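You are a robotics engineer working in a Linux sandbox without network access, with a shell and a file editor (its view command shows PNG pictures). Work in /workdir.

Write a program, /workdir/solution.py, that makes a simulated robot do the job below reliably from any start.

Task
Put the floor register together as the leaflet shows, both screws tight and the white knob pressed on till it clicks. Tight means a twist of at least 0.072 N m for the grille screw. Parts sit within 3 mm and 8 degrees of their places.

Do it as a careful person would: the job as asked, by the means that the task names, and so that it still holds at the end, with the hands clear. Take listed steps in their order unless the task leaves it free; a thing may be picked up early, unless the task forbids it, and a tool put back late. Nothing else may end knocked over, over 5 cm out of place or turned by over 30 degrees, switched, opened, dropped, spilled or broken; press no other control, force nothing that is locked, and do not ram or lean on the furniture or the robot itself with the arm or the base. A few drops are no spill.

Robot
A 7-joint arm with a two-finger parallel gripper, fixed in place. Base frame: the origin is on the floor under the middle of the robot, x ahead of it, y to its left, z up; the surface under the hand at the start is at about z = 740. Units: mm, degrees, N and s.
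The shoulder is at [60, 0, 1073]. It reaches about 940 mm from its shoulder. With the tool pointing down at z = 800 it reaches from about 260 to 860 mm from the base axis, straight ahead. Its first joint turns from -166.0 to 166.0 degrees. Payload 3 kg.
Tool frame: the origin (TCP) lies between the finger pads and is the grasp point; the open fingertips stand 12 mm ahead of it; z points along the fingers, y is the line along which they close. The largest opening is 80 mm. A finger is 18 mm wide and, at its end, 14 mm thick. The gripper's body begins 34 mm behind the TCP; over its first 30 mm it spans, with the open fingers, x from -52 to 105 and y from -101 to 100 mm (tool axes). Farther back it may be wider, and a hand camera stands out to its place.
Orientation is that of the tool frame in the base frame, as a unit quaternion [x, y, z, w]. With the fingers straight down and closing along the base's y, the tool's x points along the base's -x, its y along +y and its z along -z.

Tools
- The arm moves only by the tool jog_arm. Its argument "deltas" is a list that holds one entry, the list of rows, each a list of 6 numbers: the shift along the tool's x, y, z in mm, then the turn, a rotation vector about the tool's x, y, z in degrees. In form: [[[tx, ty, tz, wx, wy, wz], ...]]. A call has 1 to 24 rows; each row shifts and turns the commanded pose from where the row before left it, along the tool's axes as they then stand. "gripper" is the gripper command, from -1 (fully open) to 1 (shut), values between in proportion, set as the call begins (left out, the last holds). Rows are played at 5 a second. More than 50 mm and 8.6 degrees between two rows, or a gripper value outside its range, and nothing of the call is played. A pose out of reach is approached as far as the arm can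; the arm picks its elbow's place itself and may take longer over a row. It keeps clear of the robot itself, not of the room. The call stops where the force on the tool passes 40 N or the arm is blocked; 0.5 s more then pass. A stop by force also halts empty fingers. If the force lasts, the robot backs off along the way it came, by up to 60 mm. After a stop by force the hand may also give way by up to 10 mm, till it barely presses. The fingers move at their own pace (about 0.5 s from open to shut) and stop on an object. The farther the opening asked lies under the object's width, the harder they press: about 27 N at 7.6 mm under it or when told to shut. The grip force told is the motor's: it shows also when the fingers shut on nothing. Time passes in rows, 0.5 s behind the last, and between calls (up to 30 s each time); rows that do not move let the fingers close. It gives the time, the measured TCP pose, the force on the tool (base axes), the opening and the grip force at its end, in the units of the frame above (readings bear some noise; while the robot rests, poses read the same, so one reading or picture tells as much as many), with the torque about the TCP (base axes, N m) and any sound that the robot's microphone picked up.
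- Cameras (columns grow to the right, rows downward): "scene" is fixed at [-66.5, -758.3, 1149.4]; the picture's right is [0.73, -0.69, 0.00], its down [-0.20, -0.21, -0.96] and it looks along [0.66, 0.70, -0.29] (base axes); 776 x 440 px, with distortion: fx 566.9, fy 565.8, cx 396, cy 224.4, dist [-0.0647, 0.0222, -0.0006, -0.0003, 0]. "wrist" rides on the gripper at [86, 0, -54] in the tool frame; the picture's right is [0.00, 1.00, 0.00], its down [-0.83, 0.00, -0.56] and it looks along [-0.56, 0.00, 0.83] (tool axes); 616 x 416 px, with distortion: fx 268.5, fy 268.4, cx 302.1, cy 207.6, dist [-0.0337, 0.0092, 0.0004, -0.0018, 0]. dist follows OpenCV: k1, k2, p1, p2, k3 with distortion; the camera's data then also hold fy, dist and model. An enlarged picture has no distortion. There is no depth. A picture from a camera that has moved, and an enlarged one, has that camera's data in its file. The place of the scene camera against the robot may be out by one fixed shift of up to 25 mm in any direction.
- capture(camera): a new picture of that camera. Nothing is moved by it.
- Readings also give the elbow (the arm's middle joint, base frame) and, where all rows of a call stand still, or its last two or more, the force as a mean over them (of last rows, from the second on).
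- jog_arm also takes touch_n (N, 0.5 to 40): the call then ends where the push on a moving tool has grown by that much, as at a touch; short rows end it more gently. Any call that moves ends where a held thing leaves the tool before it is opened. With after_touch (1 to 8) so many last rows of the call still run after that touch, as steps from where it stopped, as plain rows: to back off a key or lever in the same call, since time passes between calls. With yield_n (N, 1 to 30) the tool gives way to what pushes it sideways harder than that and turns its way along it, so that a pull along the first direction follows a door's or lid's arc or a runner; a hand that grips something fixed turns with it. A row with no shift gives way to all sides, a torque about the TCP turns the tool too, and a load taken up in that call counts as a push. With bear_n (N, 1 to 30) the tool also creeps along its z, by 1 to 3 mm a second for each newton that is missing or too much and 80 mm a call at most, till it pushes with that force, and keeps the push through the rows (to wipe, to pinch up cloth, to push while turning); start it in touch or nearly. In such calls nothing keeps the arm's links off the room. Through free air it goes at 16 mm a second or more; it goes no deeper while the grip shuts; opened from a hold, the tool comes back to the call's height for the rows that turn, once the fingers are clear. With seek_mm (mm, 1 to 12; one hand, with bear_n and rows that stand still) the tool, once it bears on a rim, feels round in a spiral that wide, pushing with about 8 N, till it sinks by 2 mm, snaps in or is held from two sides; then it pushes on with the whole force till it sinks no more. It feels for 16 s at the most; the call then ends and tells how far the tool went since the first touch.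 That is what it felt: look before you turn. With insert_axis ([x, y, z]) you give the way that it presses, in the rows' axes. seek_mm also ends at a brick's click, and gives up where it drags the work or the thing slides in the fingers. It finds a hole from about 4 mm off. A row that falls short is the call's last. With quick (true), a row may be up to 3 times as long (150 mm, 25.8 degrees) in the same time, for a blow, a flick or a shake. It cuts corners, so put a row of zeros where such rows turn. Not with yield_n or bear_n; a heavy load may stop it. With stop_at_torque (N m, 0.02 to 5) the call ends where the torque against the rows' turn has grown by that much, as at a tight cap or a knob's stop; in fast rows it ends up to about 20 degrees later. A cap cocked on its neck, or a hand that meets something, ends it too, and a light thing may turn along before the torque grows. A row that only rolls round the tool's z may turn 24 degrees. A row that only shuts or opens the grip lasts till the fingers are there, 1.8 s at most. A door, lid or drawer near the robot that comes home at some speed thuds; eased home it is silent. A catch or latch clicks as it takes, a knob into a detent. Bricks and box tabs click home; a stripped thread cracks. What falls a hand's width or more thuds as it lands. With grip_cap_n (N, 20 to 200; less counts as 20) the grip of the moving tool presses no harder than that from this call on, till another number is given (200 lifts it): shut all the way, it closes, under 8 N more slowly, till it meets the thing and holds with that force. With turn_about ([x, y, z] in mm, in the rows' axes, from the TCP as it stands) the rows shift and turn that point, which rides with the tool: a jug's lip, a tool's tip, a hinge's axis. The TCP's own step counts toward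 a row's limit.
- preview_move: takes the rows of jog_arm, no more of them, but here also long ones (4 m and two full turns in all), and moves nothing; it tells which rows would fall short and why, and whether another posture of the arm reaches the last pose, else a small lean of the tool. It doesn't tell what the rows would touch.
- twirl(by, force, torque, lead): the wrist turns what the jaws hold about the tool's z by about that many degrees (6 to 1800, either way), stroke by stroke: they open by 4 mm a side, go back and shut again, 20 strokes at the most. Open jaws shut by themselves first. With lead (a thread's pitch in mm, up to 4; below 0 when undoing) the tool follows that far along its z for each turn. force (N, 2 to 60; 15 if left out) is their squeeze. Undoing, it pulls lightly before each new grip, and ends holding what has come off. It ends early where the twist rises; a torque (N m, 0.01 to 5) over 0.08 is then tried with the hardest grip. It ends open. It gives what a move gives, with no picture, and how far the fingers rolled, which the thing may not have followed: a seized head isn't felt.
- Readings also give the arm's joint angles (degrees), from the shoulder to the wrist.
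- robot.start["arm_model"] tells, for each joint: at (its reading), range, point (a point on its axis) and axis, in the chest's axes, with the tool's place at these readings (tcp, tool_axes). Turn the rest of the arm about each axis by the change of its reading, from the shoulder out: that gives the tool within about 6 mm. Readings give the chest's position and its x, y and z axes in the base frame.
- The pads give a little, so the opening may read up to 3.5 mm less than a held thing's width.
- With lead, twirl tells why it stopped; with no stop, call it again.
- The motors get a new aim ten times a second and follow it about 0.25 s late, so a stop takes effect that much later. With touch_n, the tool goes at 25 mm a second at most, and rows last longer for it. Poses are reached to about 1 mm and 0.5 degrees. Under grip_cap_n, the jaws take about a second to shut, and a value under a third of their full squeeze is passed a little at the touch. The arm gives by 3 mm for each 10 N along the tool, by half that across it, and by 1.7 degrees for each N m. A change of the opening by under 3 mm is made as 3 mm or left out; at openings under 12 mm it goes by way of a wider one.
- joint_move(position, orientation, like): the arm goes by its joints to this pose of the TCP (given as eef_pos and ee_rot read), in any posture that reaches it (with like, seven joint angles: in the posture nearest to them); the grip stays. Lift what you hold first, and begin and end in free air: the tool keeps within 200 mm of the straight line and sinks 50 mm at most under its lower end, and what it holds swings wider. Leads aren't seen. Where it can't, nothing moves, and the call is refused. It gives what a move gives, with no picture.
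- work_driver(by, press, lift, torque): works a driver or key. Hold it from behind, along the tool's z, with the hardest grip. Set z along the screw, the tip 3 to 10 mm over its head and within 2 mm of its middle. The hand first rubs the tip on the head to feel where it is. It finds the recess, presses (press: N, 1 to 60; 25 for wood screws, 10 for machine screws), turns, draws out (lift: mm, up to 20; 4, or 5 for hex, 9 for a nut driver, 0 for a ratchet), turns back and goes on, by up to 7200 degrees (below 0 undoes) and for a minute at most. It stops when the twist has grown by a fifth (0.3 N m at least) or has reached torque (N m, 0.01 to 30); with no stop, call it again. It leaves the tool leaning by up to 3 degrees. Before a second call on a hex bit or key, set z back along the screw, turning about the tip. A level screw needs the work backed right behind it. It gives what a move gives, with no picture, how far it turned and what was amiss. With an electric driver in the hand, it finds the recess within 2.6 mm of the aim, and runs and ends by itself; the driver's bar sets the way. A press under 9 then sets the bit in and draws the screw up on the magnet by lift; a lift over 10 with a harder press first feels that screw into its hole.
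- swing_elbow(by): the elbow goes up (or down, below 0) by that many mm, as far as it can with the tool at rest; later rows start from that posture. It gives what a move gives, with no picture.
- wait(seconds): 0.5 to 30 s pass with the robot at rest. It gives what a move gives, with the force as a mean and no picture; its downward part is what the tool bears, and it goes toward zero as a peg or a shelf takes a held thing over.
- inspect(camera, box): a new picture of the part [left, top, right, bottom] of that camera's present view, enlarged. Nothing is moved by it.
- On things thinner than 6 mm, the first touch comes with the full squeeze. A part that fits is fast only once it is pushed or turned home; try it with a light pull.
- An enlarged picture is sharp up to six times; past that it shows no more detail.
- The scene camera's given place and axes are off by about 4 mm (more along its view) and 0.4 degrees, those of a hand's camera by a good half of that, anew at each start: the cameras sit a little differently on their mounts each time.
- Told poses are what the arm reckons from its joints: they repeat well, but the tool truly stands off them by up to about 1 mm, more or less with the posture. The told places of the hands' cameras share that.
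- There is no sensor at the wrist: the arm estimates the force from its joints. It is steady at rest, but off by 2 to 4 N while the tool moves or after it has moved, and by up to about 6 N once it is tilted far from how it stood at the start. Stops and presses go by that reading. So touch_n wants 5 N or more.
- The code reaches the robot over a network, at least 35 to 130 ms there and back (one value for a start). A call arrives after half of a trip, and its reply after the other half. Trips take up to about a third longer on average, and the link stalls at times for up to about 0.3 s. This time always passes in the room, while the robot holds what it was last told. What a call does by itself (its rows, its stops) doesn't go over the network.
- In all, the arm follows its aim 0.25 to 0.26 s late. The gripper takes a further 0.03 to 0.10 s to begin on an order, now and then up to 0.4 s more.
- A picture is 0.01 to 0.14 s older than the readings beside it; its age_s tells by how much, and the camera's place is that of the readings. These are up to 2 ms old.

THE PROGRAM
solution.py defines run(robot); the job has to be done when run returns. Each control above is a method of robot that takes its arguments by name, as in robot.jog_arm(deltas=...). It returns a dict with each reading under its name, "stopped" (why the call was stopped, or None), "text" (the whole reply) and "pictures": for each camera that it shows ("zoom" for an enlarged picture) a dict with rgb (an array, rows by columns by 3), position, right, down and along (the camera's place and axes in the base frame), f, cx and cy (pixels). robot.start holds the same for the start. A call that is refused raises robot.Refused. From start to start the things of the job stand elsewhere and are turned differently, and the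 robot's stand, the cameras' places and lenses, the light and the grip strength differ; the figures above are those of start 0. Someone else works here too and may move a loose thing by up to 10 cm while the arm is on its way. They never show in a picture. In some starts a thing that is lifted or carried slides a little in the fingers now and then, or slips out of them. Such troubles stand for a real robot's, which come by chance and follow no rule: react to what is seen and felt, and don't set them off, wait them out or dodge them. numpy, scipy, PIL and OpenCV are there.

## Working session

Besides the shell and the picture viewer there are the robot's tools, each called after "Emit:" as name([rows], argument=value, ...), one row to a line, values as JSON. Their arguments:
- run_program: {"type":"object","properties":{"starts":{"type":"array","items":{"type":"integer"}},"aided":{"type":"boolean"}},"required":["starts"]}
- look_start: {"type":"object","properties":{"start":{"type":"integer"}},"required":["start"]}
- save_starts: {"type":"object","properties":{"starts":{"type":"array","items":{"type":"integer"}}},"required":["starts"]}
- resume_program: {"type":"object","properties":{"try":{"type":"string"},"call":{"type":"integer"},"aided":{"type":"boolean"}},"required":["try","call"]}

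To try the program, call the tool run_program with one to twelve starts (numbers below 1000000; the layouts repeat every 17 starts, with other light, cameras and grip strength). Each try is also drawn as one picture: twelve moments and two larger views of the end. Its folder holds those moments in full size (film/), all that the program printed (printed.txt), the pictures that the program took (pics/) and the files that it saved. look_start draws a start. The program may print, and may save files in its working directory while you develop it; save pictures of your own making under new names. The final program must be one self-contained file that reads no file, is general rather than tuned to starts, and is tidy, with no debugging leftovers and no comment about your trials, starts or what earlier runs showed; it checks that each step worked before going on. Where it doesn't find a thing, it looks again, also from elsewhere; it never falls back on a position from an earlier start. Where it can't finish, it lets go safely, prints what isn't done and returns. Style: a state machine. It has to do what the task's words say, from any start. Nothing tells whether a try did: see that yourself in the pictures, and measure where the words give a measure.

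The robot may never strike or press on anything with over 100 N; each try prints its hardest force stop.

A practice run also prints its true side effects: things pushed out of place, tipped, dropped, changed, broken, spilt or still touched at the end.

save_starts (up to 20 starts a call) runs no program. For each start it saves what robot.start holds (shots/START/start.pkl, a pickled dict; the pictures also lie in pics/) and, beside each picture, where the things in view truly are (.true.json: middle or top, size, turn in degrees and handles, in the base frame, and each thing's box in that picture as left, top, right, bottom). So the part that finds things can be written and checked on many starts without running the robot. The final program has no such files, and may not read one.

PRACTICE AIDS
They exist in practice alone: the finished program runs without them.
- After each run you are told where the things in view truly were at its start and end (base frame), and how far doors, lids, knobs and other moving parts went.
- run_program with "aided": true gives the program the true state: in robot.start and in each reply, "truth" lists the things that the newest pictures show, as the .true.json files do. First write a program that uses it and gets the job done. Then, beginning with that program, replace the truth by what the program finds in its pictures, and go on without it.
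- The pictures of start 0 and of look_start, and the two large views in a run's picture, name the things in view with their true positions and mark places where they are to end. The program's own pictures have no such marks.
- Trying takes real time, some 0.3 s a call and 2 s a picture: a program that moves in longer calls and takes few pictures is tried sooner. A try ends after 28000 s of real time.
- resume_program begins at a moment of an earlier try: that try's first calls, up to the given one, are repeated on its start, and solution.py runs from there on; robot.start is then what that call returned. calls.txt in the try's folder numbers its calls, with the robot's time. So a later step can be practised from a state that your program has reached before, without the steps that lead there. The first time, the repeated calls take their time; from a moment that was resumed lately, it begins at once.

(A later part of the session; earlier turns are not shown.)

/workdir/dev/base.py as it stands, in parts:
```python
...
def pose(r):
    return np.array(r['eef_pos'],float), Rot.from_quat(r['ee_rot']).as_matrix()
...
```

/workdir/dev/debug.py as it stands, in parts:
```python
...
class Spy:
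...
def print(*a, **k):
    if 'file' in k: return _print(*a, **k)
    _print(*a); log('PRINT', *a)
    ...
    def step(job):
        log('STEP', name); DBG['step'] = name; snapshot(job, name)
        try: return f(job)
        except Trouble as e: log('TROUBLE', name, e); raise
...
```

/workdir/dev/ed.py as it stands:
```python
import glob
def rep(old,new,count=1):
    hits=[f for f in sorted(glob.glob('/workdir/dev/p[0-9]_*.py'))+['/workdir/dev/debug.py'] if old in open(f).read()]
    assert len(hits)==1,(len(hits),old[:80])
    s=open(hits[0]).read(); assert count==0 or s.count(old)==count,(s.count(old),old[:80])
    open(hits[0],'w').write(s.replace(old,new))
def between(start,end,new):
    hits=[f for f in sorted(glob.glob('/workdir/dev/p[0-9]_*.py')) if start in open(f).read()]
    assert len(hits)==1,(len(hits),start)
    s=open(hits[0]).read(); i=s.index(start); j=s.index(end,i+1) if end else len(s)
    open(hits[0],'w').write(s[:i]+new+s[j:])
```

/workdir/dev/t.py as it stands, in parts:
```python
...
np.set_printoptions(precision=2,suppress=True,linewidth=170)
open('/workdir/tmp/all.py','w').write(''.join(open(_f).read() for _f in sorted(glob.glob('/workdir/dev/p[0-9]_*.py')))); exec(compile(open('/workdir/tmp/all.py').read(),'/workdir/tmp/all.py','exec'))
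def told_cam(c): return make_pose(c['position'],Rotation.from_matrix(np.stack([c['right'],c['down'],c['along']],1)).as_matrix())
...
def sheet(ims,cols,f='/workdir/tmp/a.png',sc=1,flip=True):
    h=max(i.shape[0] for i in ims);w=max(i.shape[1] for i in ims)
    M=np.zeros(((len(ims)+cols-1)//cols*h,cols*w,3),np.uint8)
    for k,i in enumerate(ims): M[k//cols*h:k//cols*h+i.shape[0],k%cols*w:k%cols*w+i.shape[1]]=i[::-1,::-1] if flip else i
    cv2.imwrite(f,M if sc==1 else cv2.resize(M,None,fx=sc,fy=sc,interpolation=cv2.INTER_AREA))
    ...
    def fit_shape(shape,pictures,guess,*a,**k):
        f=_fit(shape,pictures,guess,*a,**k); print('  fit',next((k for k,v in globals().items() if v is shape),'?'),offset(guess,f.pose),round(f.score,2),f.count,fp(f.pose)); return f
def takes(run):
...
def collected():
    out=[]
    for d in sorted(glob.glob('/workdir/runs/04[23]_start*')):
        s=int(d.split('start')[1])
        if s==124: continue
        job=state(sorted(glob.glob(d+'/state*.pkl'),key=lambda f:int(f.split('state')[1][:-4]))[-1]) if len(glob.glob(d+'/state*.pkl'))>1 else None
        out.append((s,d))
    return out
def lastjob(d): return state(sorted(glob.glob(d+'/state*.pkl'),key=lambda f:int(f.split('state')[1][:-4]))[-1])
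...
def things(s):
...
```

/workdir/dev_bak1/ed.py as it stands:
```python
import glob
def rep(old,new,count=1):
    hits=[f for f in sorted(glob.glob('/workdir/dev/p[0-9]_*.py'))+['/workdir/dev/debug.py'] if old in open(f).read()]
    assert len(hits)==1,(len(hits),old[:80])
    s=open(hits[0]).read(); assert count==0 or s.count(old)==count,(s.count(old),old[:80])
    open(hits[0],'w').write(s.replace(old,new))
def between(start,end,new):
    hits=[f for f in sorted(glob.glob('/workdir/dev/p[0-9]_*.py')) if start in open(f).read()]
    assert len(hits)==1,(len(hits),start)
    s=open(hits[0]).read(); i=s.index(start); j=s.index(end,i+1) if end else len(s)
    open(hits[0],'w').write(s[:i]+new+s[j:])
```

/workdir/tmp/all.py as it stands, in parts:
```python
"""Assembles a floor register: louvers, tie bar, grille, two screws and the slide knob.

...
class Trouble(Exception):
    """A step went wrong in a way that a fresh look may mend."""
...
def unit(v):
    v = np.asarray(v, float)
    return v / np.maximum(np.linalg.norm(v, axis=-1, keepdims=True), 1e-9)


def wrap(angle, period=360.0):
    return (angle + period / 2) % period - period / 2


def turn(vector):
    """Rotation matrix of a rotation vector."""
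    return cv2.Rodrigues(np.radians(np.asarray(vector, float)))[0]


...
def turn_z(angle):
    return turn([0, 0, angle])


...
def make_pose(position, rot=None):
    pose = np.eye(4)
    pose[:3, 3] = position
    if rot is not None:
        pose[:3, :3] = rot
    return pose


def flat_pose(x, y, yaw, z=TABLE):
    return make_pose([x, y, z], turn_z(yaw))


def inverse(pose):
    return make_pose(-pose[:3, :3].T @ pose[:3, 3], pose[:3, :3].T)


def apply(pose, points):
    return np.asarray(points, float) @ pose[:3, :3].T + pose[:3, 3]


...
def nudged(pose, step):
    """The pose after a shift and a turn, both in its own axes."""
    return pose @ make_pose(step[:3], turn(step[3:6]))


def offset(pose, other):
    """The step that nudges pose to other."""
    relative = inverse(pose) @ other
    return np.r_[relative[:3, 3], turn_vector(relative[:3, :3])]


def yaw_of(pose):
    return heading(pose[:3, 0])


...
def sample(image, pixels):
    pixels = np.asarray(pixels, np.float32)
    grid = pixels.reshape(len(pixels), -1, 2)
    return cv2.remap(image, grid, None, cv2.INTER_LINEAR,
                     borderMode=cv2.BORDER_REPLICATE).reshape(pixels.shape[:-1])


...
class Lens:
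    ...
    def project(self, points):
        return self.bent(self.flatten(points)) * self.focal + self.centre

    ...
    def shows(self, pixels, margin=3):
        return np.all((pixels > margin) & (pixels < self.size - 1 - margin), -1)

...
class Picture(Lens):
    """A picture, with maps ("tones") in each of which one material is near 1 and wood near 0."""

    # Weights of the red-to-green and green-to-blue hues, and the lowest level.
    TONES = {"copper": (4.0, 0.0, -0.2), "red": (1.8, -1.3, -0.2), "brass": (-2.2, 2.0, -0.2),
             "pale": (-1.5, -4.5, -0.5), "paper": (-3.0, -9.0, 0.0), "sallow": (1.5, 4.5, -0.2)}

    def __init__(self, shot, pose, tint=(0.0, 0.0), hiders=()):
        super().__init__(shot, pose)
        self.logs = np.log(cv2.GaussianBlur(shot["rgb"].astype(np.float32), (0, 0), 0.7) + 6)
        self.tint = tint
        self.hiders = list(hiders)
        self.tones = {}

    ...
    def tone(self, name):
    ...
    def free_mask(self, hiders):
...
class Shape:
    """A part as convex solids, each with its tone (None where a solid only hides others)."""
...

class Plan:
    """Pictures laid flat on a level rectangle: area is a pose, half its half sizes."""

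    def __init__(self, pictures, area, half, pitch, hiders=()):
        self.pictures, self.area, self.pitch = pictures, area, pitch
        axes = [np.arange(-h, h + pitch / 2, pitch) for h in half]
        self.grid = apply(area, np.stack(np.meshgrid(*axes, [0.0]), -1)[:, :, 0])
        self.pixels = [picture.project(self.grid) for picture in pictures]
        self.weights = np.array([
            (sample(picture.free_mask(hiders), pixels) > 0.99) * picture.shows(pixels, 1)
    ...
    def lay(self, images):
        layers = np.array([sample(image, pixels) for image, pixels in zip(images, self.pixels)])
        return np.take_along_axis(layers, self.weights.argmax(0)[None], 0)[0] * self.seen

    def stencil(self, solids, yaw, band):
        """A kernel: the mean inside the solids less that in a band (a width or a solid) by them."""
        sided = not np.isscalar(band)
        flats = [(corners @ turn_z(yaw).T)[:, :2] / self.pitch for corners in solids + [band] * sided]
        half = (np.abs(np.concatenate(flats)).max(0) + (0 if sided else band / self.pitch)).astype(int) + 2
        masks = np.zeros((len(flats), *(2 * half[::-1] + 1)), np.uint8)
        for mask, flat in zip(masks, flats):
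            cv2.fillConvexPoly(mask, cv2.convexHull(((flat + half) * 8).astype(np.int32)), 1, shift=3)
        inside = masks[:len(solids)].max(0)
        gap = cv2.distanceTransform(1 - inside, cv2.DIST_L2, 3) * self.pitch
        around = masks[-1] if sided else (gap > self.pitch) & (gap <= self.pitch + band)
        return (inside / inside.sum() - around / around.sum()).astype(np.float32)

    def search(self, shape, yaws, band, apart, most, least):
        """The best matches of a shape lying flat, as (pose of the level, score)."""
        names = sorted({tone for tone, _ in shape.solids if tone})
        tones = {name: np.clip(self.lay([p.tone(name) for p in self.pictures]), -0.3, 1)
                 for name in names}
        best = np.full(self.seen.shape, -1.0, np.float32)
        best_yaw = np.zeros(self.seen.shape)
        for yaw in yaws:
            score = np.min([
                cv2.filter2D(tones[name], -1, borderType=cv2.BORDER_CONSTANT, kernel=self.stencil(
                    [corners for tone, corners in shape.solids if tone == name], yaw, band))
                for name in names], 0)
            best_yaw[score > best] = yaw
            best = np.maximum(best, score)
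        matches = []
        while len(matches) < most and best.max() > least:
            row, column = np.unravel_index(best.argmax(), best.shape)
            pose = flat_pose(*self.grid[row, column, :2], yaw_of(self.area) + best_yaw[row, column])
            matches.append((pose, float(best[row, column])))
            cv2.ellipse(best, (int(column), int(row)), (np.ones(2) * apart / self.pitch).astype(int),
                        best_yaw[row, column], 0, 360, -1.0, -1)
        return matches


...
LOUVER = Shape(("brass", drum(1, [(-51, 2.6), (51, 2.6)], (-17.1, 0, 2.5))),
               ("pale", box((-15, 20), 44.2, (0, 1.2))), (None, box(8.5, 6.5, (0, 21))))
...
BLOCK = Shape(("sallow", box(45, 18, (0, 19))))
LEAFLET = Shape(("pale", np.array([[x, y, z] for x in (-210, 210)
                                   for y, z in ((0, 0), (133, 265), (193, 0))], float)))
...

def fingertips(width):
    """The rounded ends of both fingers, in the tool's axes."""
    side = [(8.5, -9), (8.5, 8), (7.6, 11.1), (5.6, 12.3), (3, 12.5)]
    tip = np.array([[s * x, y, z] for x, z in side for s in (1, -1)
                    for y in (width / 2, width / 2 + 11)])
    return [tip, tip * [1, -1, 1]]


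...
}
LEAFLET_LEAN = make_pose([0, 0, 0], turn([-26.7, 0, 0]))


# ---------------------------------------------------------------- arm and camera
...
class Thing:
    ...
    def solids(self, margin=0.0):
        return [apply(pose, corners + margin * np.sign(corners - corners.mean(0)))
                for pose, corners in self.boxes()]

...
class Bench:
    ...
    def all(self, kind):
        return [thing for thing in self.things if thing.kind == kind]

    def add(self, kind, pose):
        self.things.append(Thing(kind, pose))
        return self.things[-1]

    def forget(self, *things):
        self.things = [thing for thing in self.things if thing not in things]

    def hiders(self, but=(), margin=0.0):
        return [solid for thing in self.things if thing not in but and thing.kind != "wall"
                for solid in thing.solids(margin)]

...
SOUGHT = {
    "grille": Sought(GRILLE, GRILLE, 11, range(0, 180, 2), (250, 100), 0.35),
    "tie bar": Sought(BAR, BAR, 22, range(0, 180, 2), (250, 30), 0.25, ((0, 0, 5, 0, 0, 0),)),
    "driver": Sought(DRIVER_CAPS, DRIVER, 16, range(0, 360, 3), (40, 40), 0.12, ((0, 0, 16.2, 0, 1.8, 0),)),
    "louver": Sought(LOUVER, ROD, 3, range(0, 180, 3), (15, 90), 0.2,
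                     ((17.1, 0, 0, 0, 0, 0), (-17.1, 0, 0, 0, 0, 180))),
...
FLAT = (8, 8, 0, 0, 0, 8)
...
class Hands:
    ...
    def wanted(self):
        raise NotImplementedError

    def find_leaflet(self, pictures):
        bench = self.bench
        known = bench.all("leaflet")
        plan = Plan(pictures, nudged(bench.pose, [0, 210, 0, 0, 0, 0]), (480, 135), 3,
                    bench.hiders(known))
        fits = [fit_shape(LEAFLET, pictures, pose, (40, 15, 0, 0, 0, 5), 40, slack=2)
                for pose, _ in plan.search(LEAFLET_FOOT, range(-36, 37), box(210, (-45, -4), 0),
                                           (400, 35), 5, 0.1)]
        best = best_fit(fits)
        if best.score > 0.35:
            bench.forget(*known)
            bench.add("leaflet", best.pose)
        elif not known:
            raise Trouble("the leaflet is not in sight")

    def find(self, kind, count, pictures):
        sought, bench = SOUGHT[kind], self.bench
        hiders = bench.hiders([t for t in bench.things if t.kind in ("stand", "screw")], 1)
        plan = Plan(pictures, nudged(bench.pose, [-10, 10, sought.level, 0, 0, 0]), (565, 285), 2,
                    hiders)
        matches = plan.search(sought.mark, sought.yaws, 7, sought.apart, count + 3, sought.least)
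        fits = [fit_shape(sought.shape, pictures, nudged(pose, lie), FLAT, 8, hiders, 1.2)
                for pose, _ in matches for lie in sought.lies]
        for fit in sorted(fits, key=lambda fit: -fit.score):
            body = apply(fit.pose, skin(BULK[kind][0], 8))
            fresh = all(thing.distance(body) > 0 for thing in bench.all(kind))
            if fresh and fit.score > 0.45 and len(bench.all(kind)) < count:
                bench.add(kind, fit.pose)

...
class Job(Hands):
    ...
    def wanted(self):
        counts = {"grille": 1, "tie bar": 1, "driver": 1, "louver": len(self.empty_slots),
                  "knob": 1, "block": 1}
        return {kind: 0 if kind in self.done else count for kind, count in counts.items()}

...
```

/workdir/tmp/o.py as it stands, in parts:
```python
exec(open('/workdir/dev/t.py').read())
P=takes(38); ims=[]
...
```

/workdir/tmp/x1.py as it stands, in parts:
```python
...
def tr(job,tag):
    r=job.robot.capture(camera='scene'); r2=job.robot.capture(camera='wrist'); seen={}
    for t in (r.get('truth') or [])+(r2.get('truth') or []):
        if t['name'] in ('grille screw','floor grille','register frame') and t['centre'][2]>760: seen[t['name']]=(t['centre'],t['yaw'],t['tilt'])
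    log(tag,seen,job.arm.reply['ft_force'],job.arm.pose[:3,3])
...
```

View /workdir/tmp/a.png

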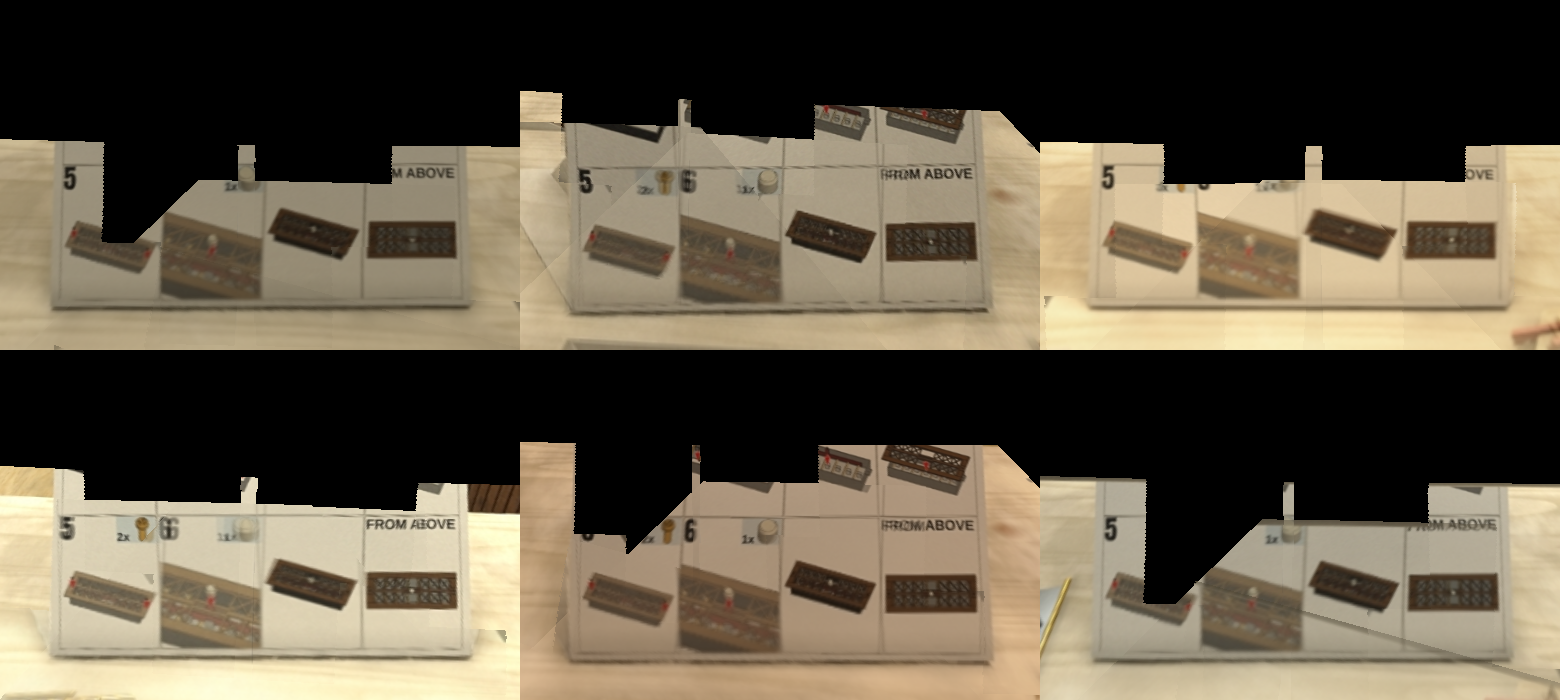

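```bash
cd /workdir && python3 - <<'E'
import sys; sys.path.insert(0,'/workdir/dev')
from ed import *
between('LEAFLET = Shape(','\n\ndef fingertips','''# The leaflet is known by the four drawings in its lower row; its origin is under its front edge.
LEAFLET_LEAN = make_pose([0, 0, 0], turn([-26.7, 0, 0]))
LEAFLET = Shape(*[("shade", apply(LEAFLET_LEAN, [[x, 0, up] for x, up in drawing])) for drawing in (
    ((-195, 62), (-112, 38), (-103, 68), (-186, 89)), ((-99, 12), (2, 12), (2, 74), (-99, 97)),
    ((9, 76), (88, 50), (99, 80), (18, 101)), ((107, 52), (197, 52), (197, 88), (107, 88)))])
''')
rep('''}
LEAFLET_LEAN = make_pose([0, 0, 0], turn([-26.7, 0, 0]))
''','''}
''')
rep('''"pale": (-1.5, -4.5, -0.5), "paper": (-3.0, -9.0, 0.0), "sallow"''','''"pale": (-1.5, -4.5, -0.5), "sallow"''')
between('    def find_leaflet(self, pictures):','    def find(self, kind','''    def find_leaflet(self, pictures):
        bench = self.bench
        known = bench.all("leaflet")
        spots = apply(bench.pose, list(itertools.product(range(-320, 321, 8), range(70, 300, 8), [0])))
        guesses = []
        for yaw in yaw_of(bench.pose) + np.arange(-30, 31, 3):
            contrast = outline_contrast(LEAFLET, pictures, spots, turn_z(yaw))
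            guesses.append((contrast.max(), make_pose(spots[contrast.argmax()], turn_z(yaw))))
        guesses.sort(key=lambda guess: -guess[0])
        best = best_fit(fit_shape(LEAFLET, pictures, pose, FLAT, 8, slack=1.5) for _, pose in guesses[:3])
        if best.score > 0.5:
            bench.forget(*known)
            bench.add("leaflet", best.pose)
        elif not known:
            raise Trouble("the leaflet is not in sight")

''')
rep('''class Plan:
''','''def outline_contrast(shape, pictures, spots, rot):
    """For each spot: how much darker a shape of flat polygons is just inside than just outside."""
    pairs = []
    for _, corners in shape.solids:
        edge = np.concatenate(np.linspace(corners, np.roll(corners, -1, 0), 4)[:-1])
        inward = 8 * unit(corners.mean(0) - edge)
        pairs.append(np.stack([edge + inward, edge - inward], 1))
    points = spots[:, None, None] + np.concatenate(pairs) @ rot.T
    total, count = 0.0, 20.0
    for picture in pictures:
        pixels = picture.project(points)
        seen = np.all((sample(picture.free_mask([]), pixels) > 0.99) & picture.shows(pixels), -1)
        shades = sample(cv2.GaussianBlur(picture.tone("shade"), (0, 0), 1.5), pixels)
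        total = total + (np.clip(shades[..., 0] - shades[..., 1], -0.4, 0.4) * seen).sum(1)
        count = count + seen.sum(1)
    return total / count


class Plan:
''')
between('''        sided = not np.isscalar(band)''','''    def search(self''','''        flats = [(corners @ turn_z(yaw).T)[:, :2] / self.pitch for corners in solids]
        half = (np.abs(np.concatenate(flats)).max(0) + band / self.pitch).astype(int) + 2
        inside = np.zeros(2 * half[::-1] + 1, np.uint8)
        for flat in flats:
            cv2.fillConvexPoly(inside, cv2.convexHull(((flat + half) * 8).astype(np.int32)), 1, shift=3)
        gap = cv2.distanceTransform(1 - inside, cv2.DIST_L2, 3) * self.pitch
        around = (gap > self.pitch) & (gap <= self.pitch + band)
        return (inside / inside.sum() - around / around.sum()).astype(np.float32)

''')
rep('"""A kernel: the mean inside the solids less that in a band (a width or a solid) by them."""','"""A kernel: the mean inside the solids less that in a band round them."""')
E
cat > tmp/k.py <<'E'
exec(open('/workdir/dev/t.py').read())
NAMES={'grille':'floor grille','tie bar':'tie bar','driver':'cross screwdriver','louver':'louver','knob':'slide knob','block':'screw block'}
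MID={'driver':77}
_b=best_fit
def best_fit(f):
    global LAST
    LAST=_b(f); return LAST
for s,d in collected():
  T=takes(d)
  for again in (False,True):
    job=lastjob(d); S=[p for p in T if p.who=='run' and p.step[1]==again]
    if len(S)<3: continue
    t0=time.time(); job.find_leaflet(S); t1=time.time()-t0
    L=[t for t in things(s) if t['name']=='leaflet']
    o=offset(nudged(flat_pose(*L[0]['centre'][:2],L[0]['yaw']),[0,-96,0,0,0,0]),LAST.pose)[[0,1,5]].round() if L else apply(inverse(job.bench.pose),LAST.pose[:3,3]).round()
    out=f'{s} {again:d} leaflet {LAST.score:.2f} {o}'
    for kind,count in job.wanted().items():
        job.find(kind,count,S); tr=[t for t in things(s) if t['name']==NAMES[kind]]
        errs=[]
        for th in job.bench.all(kind):
            c=apply(th.pose,[MID.get(kind,0),0,0]); t=min(tr,key=lambda t:np.linalg.norm(c[:2]-t['centre'][:2])); e=np.linalg.norm(c[:2]-t['centre'][:2])
            if kind=='louver' and abs(wrap(t['yaw']-yaw_of(th.pose)))>10: e+=1000
            errs.append(e)
        if len(errs)<count or max(errs)>5: out+=f' | {kind} {len(errs)}/{count} {np.round(sorted(errs)[-2:]) if errs and max(errs)>5 else ""}'
    print(out)
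E
python3 tmp/k.py
```

```text
119 0 leaflet 0.66 [-1.  0.  0.]
119 1 leaflet 0.68 [-2. -1.  0.] | knob 1/1 [311.]
120 0 leaflet 0.58 [-0. -1.  0.]
120 1 leaflet 0.57 [-1. -1.  0.]
121 0 leaflet 0.64 [-2. -2.  0.] | block 0/1 
121 1 leaflet 0.74 [-2. -2.  0.]
122 0 leaflet 0.62 [-4.  1. -0.] | louver 4/7  | block 1/1 [265.]
122 1 leaflet 0.67 [-4. -2.  0.] | louver 5/7  | block 1/1 [267.]
123 0 leaflet 0.65 [-1. -1.  0.] | louver 5/7 
123 1 leaflet 0.69 [-2. -1.  1.]
125 0 leaflet 0.58 [ 3. -2. -0.] | block 0/1 Traceback (most recent call last):
  File "/workdir/tmp/k.py", line 13, in <module>
    t0=time.time(); job.find_leaflet(S); t1=time.time()-t0
                    ~~~~~~~~~~~~~~~~^^^
  File "/workdir/tmp/all.py", line 971, in find_leaflet
    raise Trouble("the leaflet is not in sight")
Trouble: the leaflet is not in sight
```

```bash
cd /workdir && python3 - <<'E'
import sys; sys.path.insert(0,'/workdir/dev')
from ed import *
rep('''        if best.score > 0.5:
            bench.forget(*known)''','''        if best.score > 0.35:
            bench.forget(*known)''')
E
cp tmp/k.py dev/survey_test.py; time python3 dev/survey_test.py | tail -n +11
```

```text
125 0 leaflet 0.58 [ 3. -2. -0.] | block 0/1 
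125 1 leaflet 0.47 [ 2. -0. -0.] | louver 6/7 
126 0 leaflet 0.68 [-2.  0. -0.] | louver 6/7 
126 1 leaflet 0.70 [-2. -1. -0.] | louver 6/7 
127 0 leaflet 0.65 [-3.  0.  0.]
127 1 leaflet 0.71 [-3. -0.  0.]
128 0 leaflet 0.66 [-1. -2. -0.]
128 1 leaflet 0.61 [-2. -2.  0.]
129 0 leaflet 0.63 [-3. -2. -0.] | knob 0/1 
129 1 leaflet 0.66 [-2. -3.  0.]
130 0 leaflet 0.68 [-1. -0.  0.] | louver 6/7 
130 1 leaflet 0.71 [-2. -0.  0.] | louver 6/7 
131 0 leaflet 0.64 [-3. -1.  0.]
131 1 leaflet 0.68 [-3. -1.  0.]
132 0 leaflet 0.67 [ 0. -3. -0.] | louver 5/7 
132 1 leaflet 0.65 [-2. -3. -0.]
133 0 leaflet 0.63 [-1. -2. -0.] | tie bar 1/1 [6.]
133 1 leaflet 0.71 [-1. -1.  0.]
134 0 leaflet 0.67 [-3. -2. -0.] | louver 6/7 
134 1 leaflet 0.65 [-2. -2. -0.]Traceback (most recent call last):
  File "/workdir/dev/survey_test.py", line 21, in <module>
    c=apply(th.pose,[MID.get(kind,0),0,0]); t=min(tr,key=lambda t:np.linalg.norm(c[:2]-t['centre'][:2])); e=np.linalg.norm(c[:2]-t['centre'][:2])
                                              ~~~^^^^^^^^^^^^^^^^^^^^^^^^^^^^^^^^^^^^^^^^^^^^^^^^^^^^^^^
ValueError: min() iterable argument is empty

real	5m19.569s
user	5m17.714s
sys	0m2.968s
```

```bash
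cd /workdir && cat > tmp/k.py <<'E'
exec(open('/workdir/dev/t.py').read())
ims=[]
for s,d in collected():
    if s not in (122,123,126,130,132,134,129): continue
    T=takes(d); job=lastjob(d); S=[p for p in T if p.who=='run' and not p.step[1]]
    bench=job.bench; so=SOUGHT['louver']
    plan = Plan(S, nudged(bench.pose, [-10, 10, so.level, 0, 0, 0]), (565, 285), 2, bench.hiders())
    M=plan.search(so.mark, so.yaws, 7, so.apart, 14, 0.1)
    out=[]
    for t in things(s):
        if t['name']!='louver': continue
        P=flat_pose(*t['centre'][:2],t['yaw']); f=fit_shape(LOUVER,S,P,FLAT,8,bench.hiders(),1.2)
        rod=apply(P,[-17,0,0]); k=int(np.argmin([np.linalg.norm(m[0][:2,3]-rod[:2]) for m in M]))
        fr=fit_shape(Shape(LOUVER.solids[0],(None,LOUVER.solids[1][1]),LOUVER.solids[2]),S,P,FLAT,8,bench.hiders(),1.2)
        out.append(f'{f.score:.2f}/{fr.score:.2f}(m{k} {M[k][1]:.2f} {np.linalg.norm(M[k][0][:2,3]-rod[:2]):.0f})')
    print(s,*out)
    rgb=np.dstack([plan.lay([p.rgb[...,k].astype(np.float32) for p in S]) for k in (2,1,0)]).astype(np.uint8)
    ims.append(np.vstack([rgb[::-1,:230]]+[np.dstack([np.clip(plan.lay([p.tone(n) for p in S])*160+60,0,255).astype(np.uint8)]*3)[::-1,:230] for n in ('brass','pale')]))
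sheet(ims,7,flip=False)
E
python3 tmp/k.py
```

```text
122 0.82/0.92(m1 0.36 4) 0.83/0.89(m3 0.24 6) 0.34/0.47(m9 0.17 3) 0.69/0.96(m0 0.40 6) 0.66/0.50(m2 0.27 128) 0.77/0.64(m2 0.27 8) 0.51/0.20(m2 0.27 109)
123 0.86/0.96(m0 0.38 1) 0.64/0.10(m11 0.15 5) 0.78/0.64(m10 0.17 4) 0.84/0.53(m3 0.27 2) 0.83/0.94(m1 0.38 1) 0.97/0.90(m4 0.24 3) 0.77/0.89(m2 0.33 2)
126 0.97/0.94(m3 0.31 2) 0.94/0.96(m0 0.46 2) 0.94/0.95(m2 0.35 3) 1.00/0.98(m1 0.42 2) 0.83/0.65(m8 0.19 2) 0.89/1.00(m5 0.29 2) 0.93/0.84(m4 0.31 3)
129 0.79/0.98(m2 0.44 2) 0.94/0.98(m1 0.50 3) 0.58/0.64(m3 0.40 2) 0.57/0.56(m6 0.31 2) 0.93/0.96(m5 0.32 1) 0.76/0.84(m0 0.51 4) 0.88/0.84(m4 0.39 0)
130 0.74/0.92(m0 0.42 1) 0.90/0.98(m2 0.33 1) 0.89/0.93(m4 0.30 1) 0.86/0.96(m1 0.36 3) 0.68/0.81(m7 0.20 2) 0.90/0.90(m5 0.24 1) 0.87/0.57(m3 0.32 2)
132 0.79/0.94(m3 0.31 3) 0.92/0.94(m0 0.41 1) 0.84/0.84(m1 0.33 1) 0.79/0.90(m4 0.29 1) 0.78/0.68(m12 0.16 3) 0.64/0.70(m2 0.32 2) 0.79/0.80(m9 0.18 3)
134 0.75/0.87(m3 0.31 2) 0.91/0.92(m4 0.30 2) 0.96/0.98(m0 0.41 2) 0.93/0.89(m2 0.36 1) 0.92/0.86(m6 0.21 2) 0.95/0.92(m1 0.40 1) 0.82/0.88(m8 0.19 3)
```

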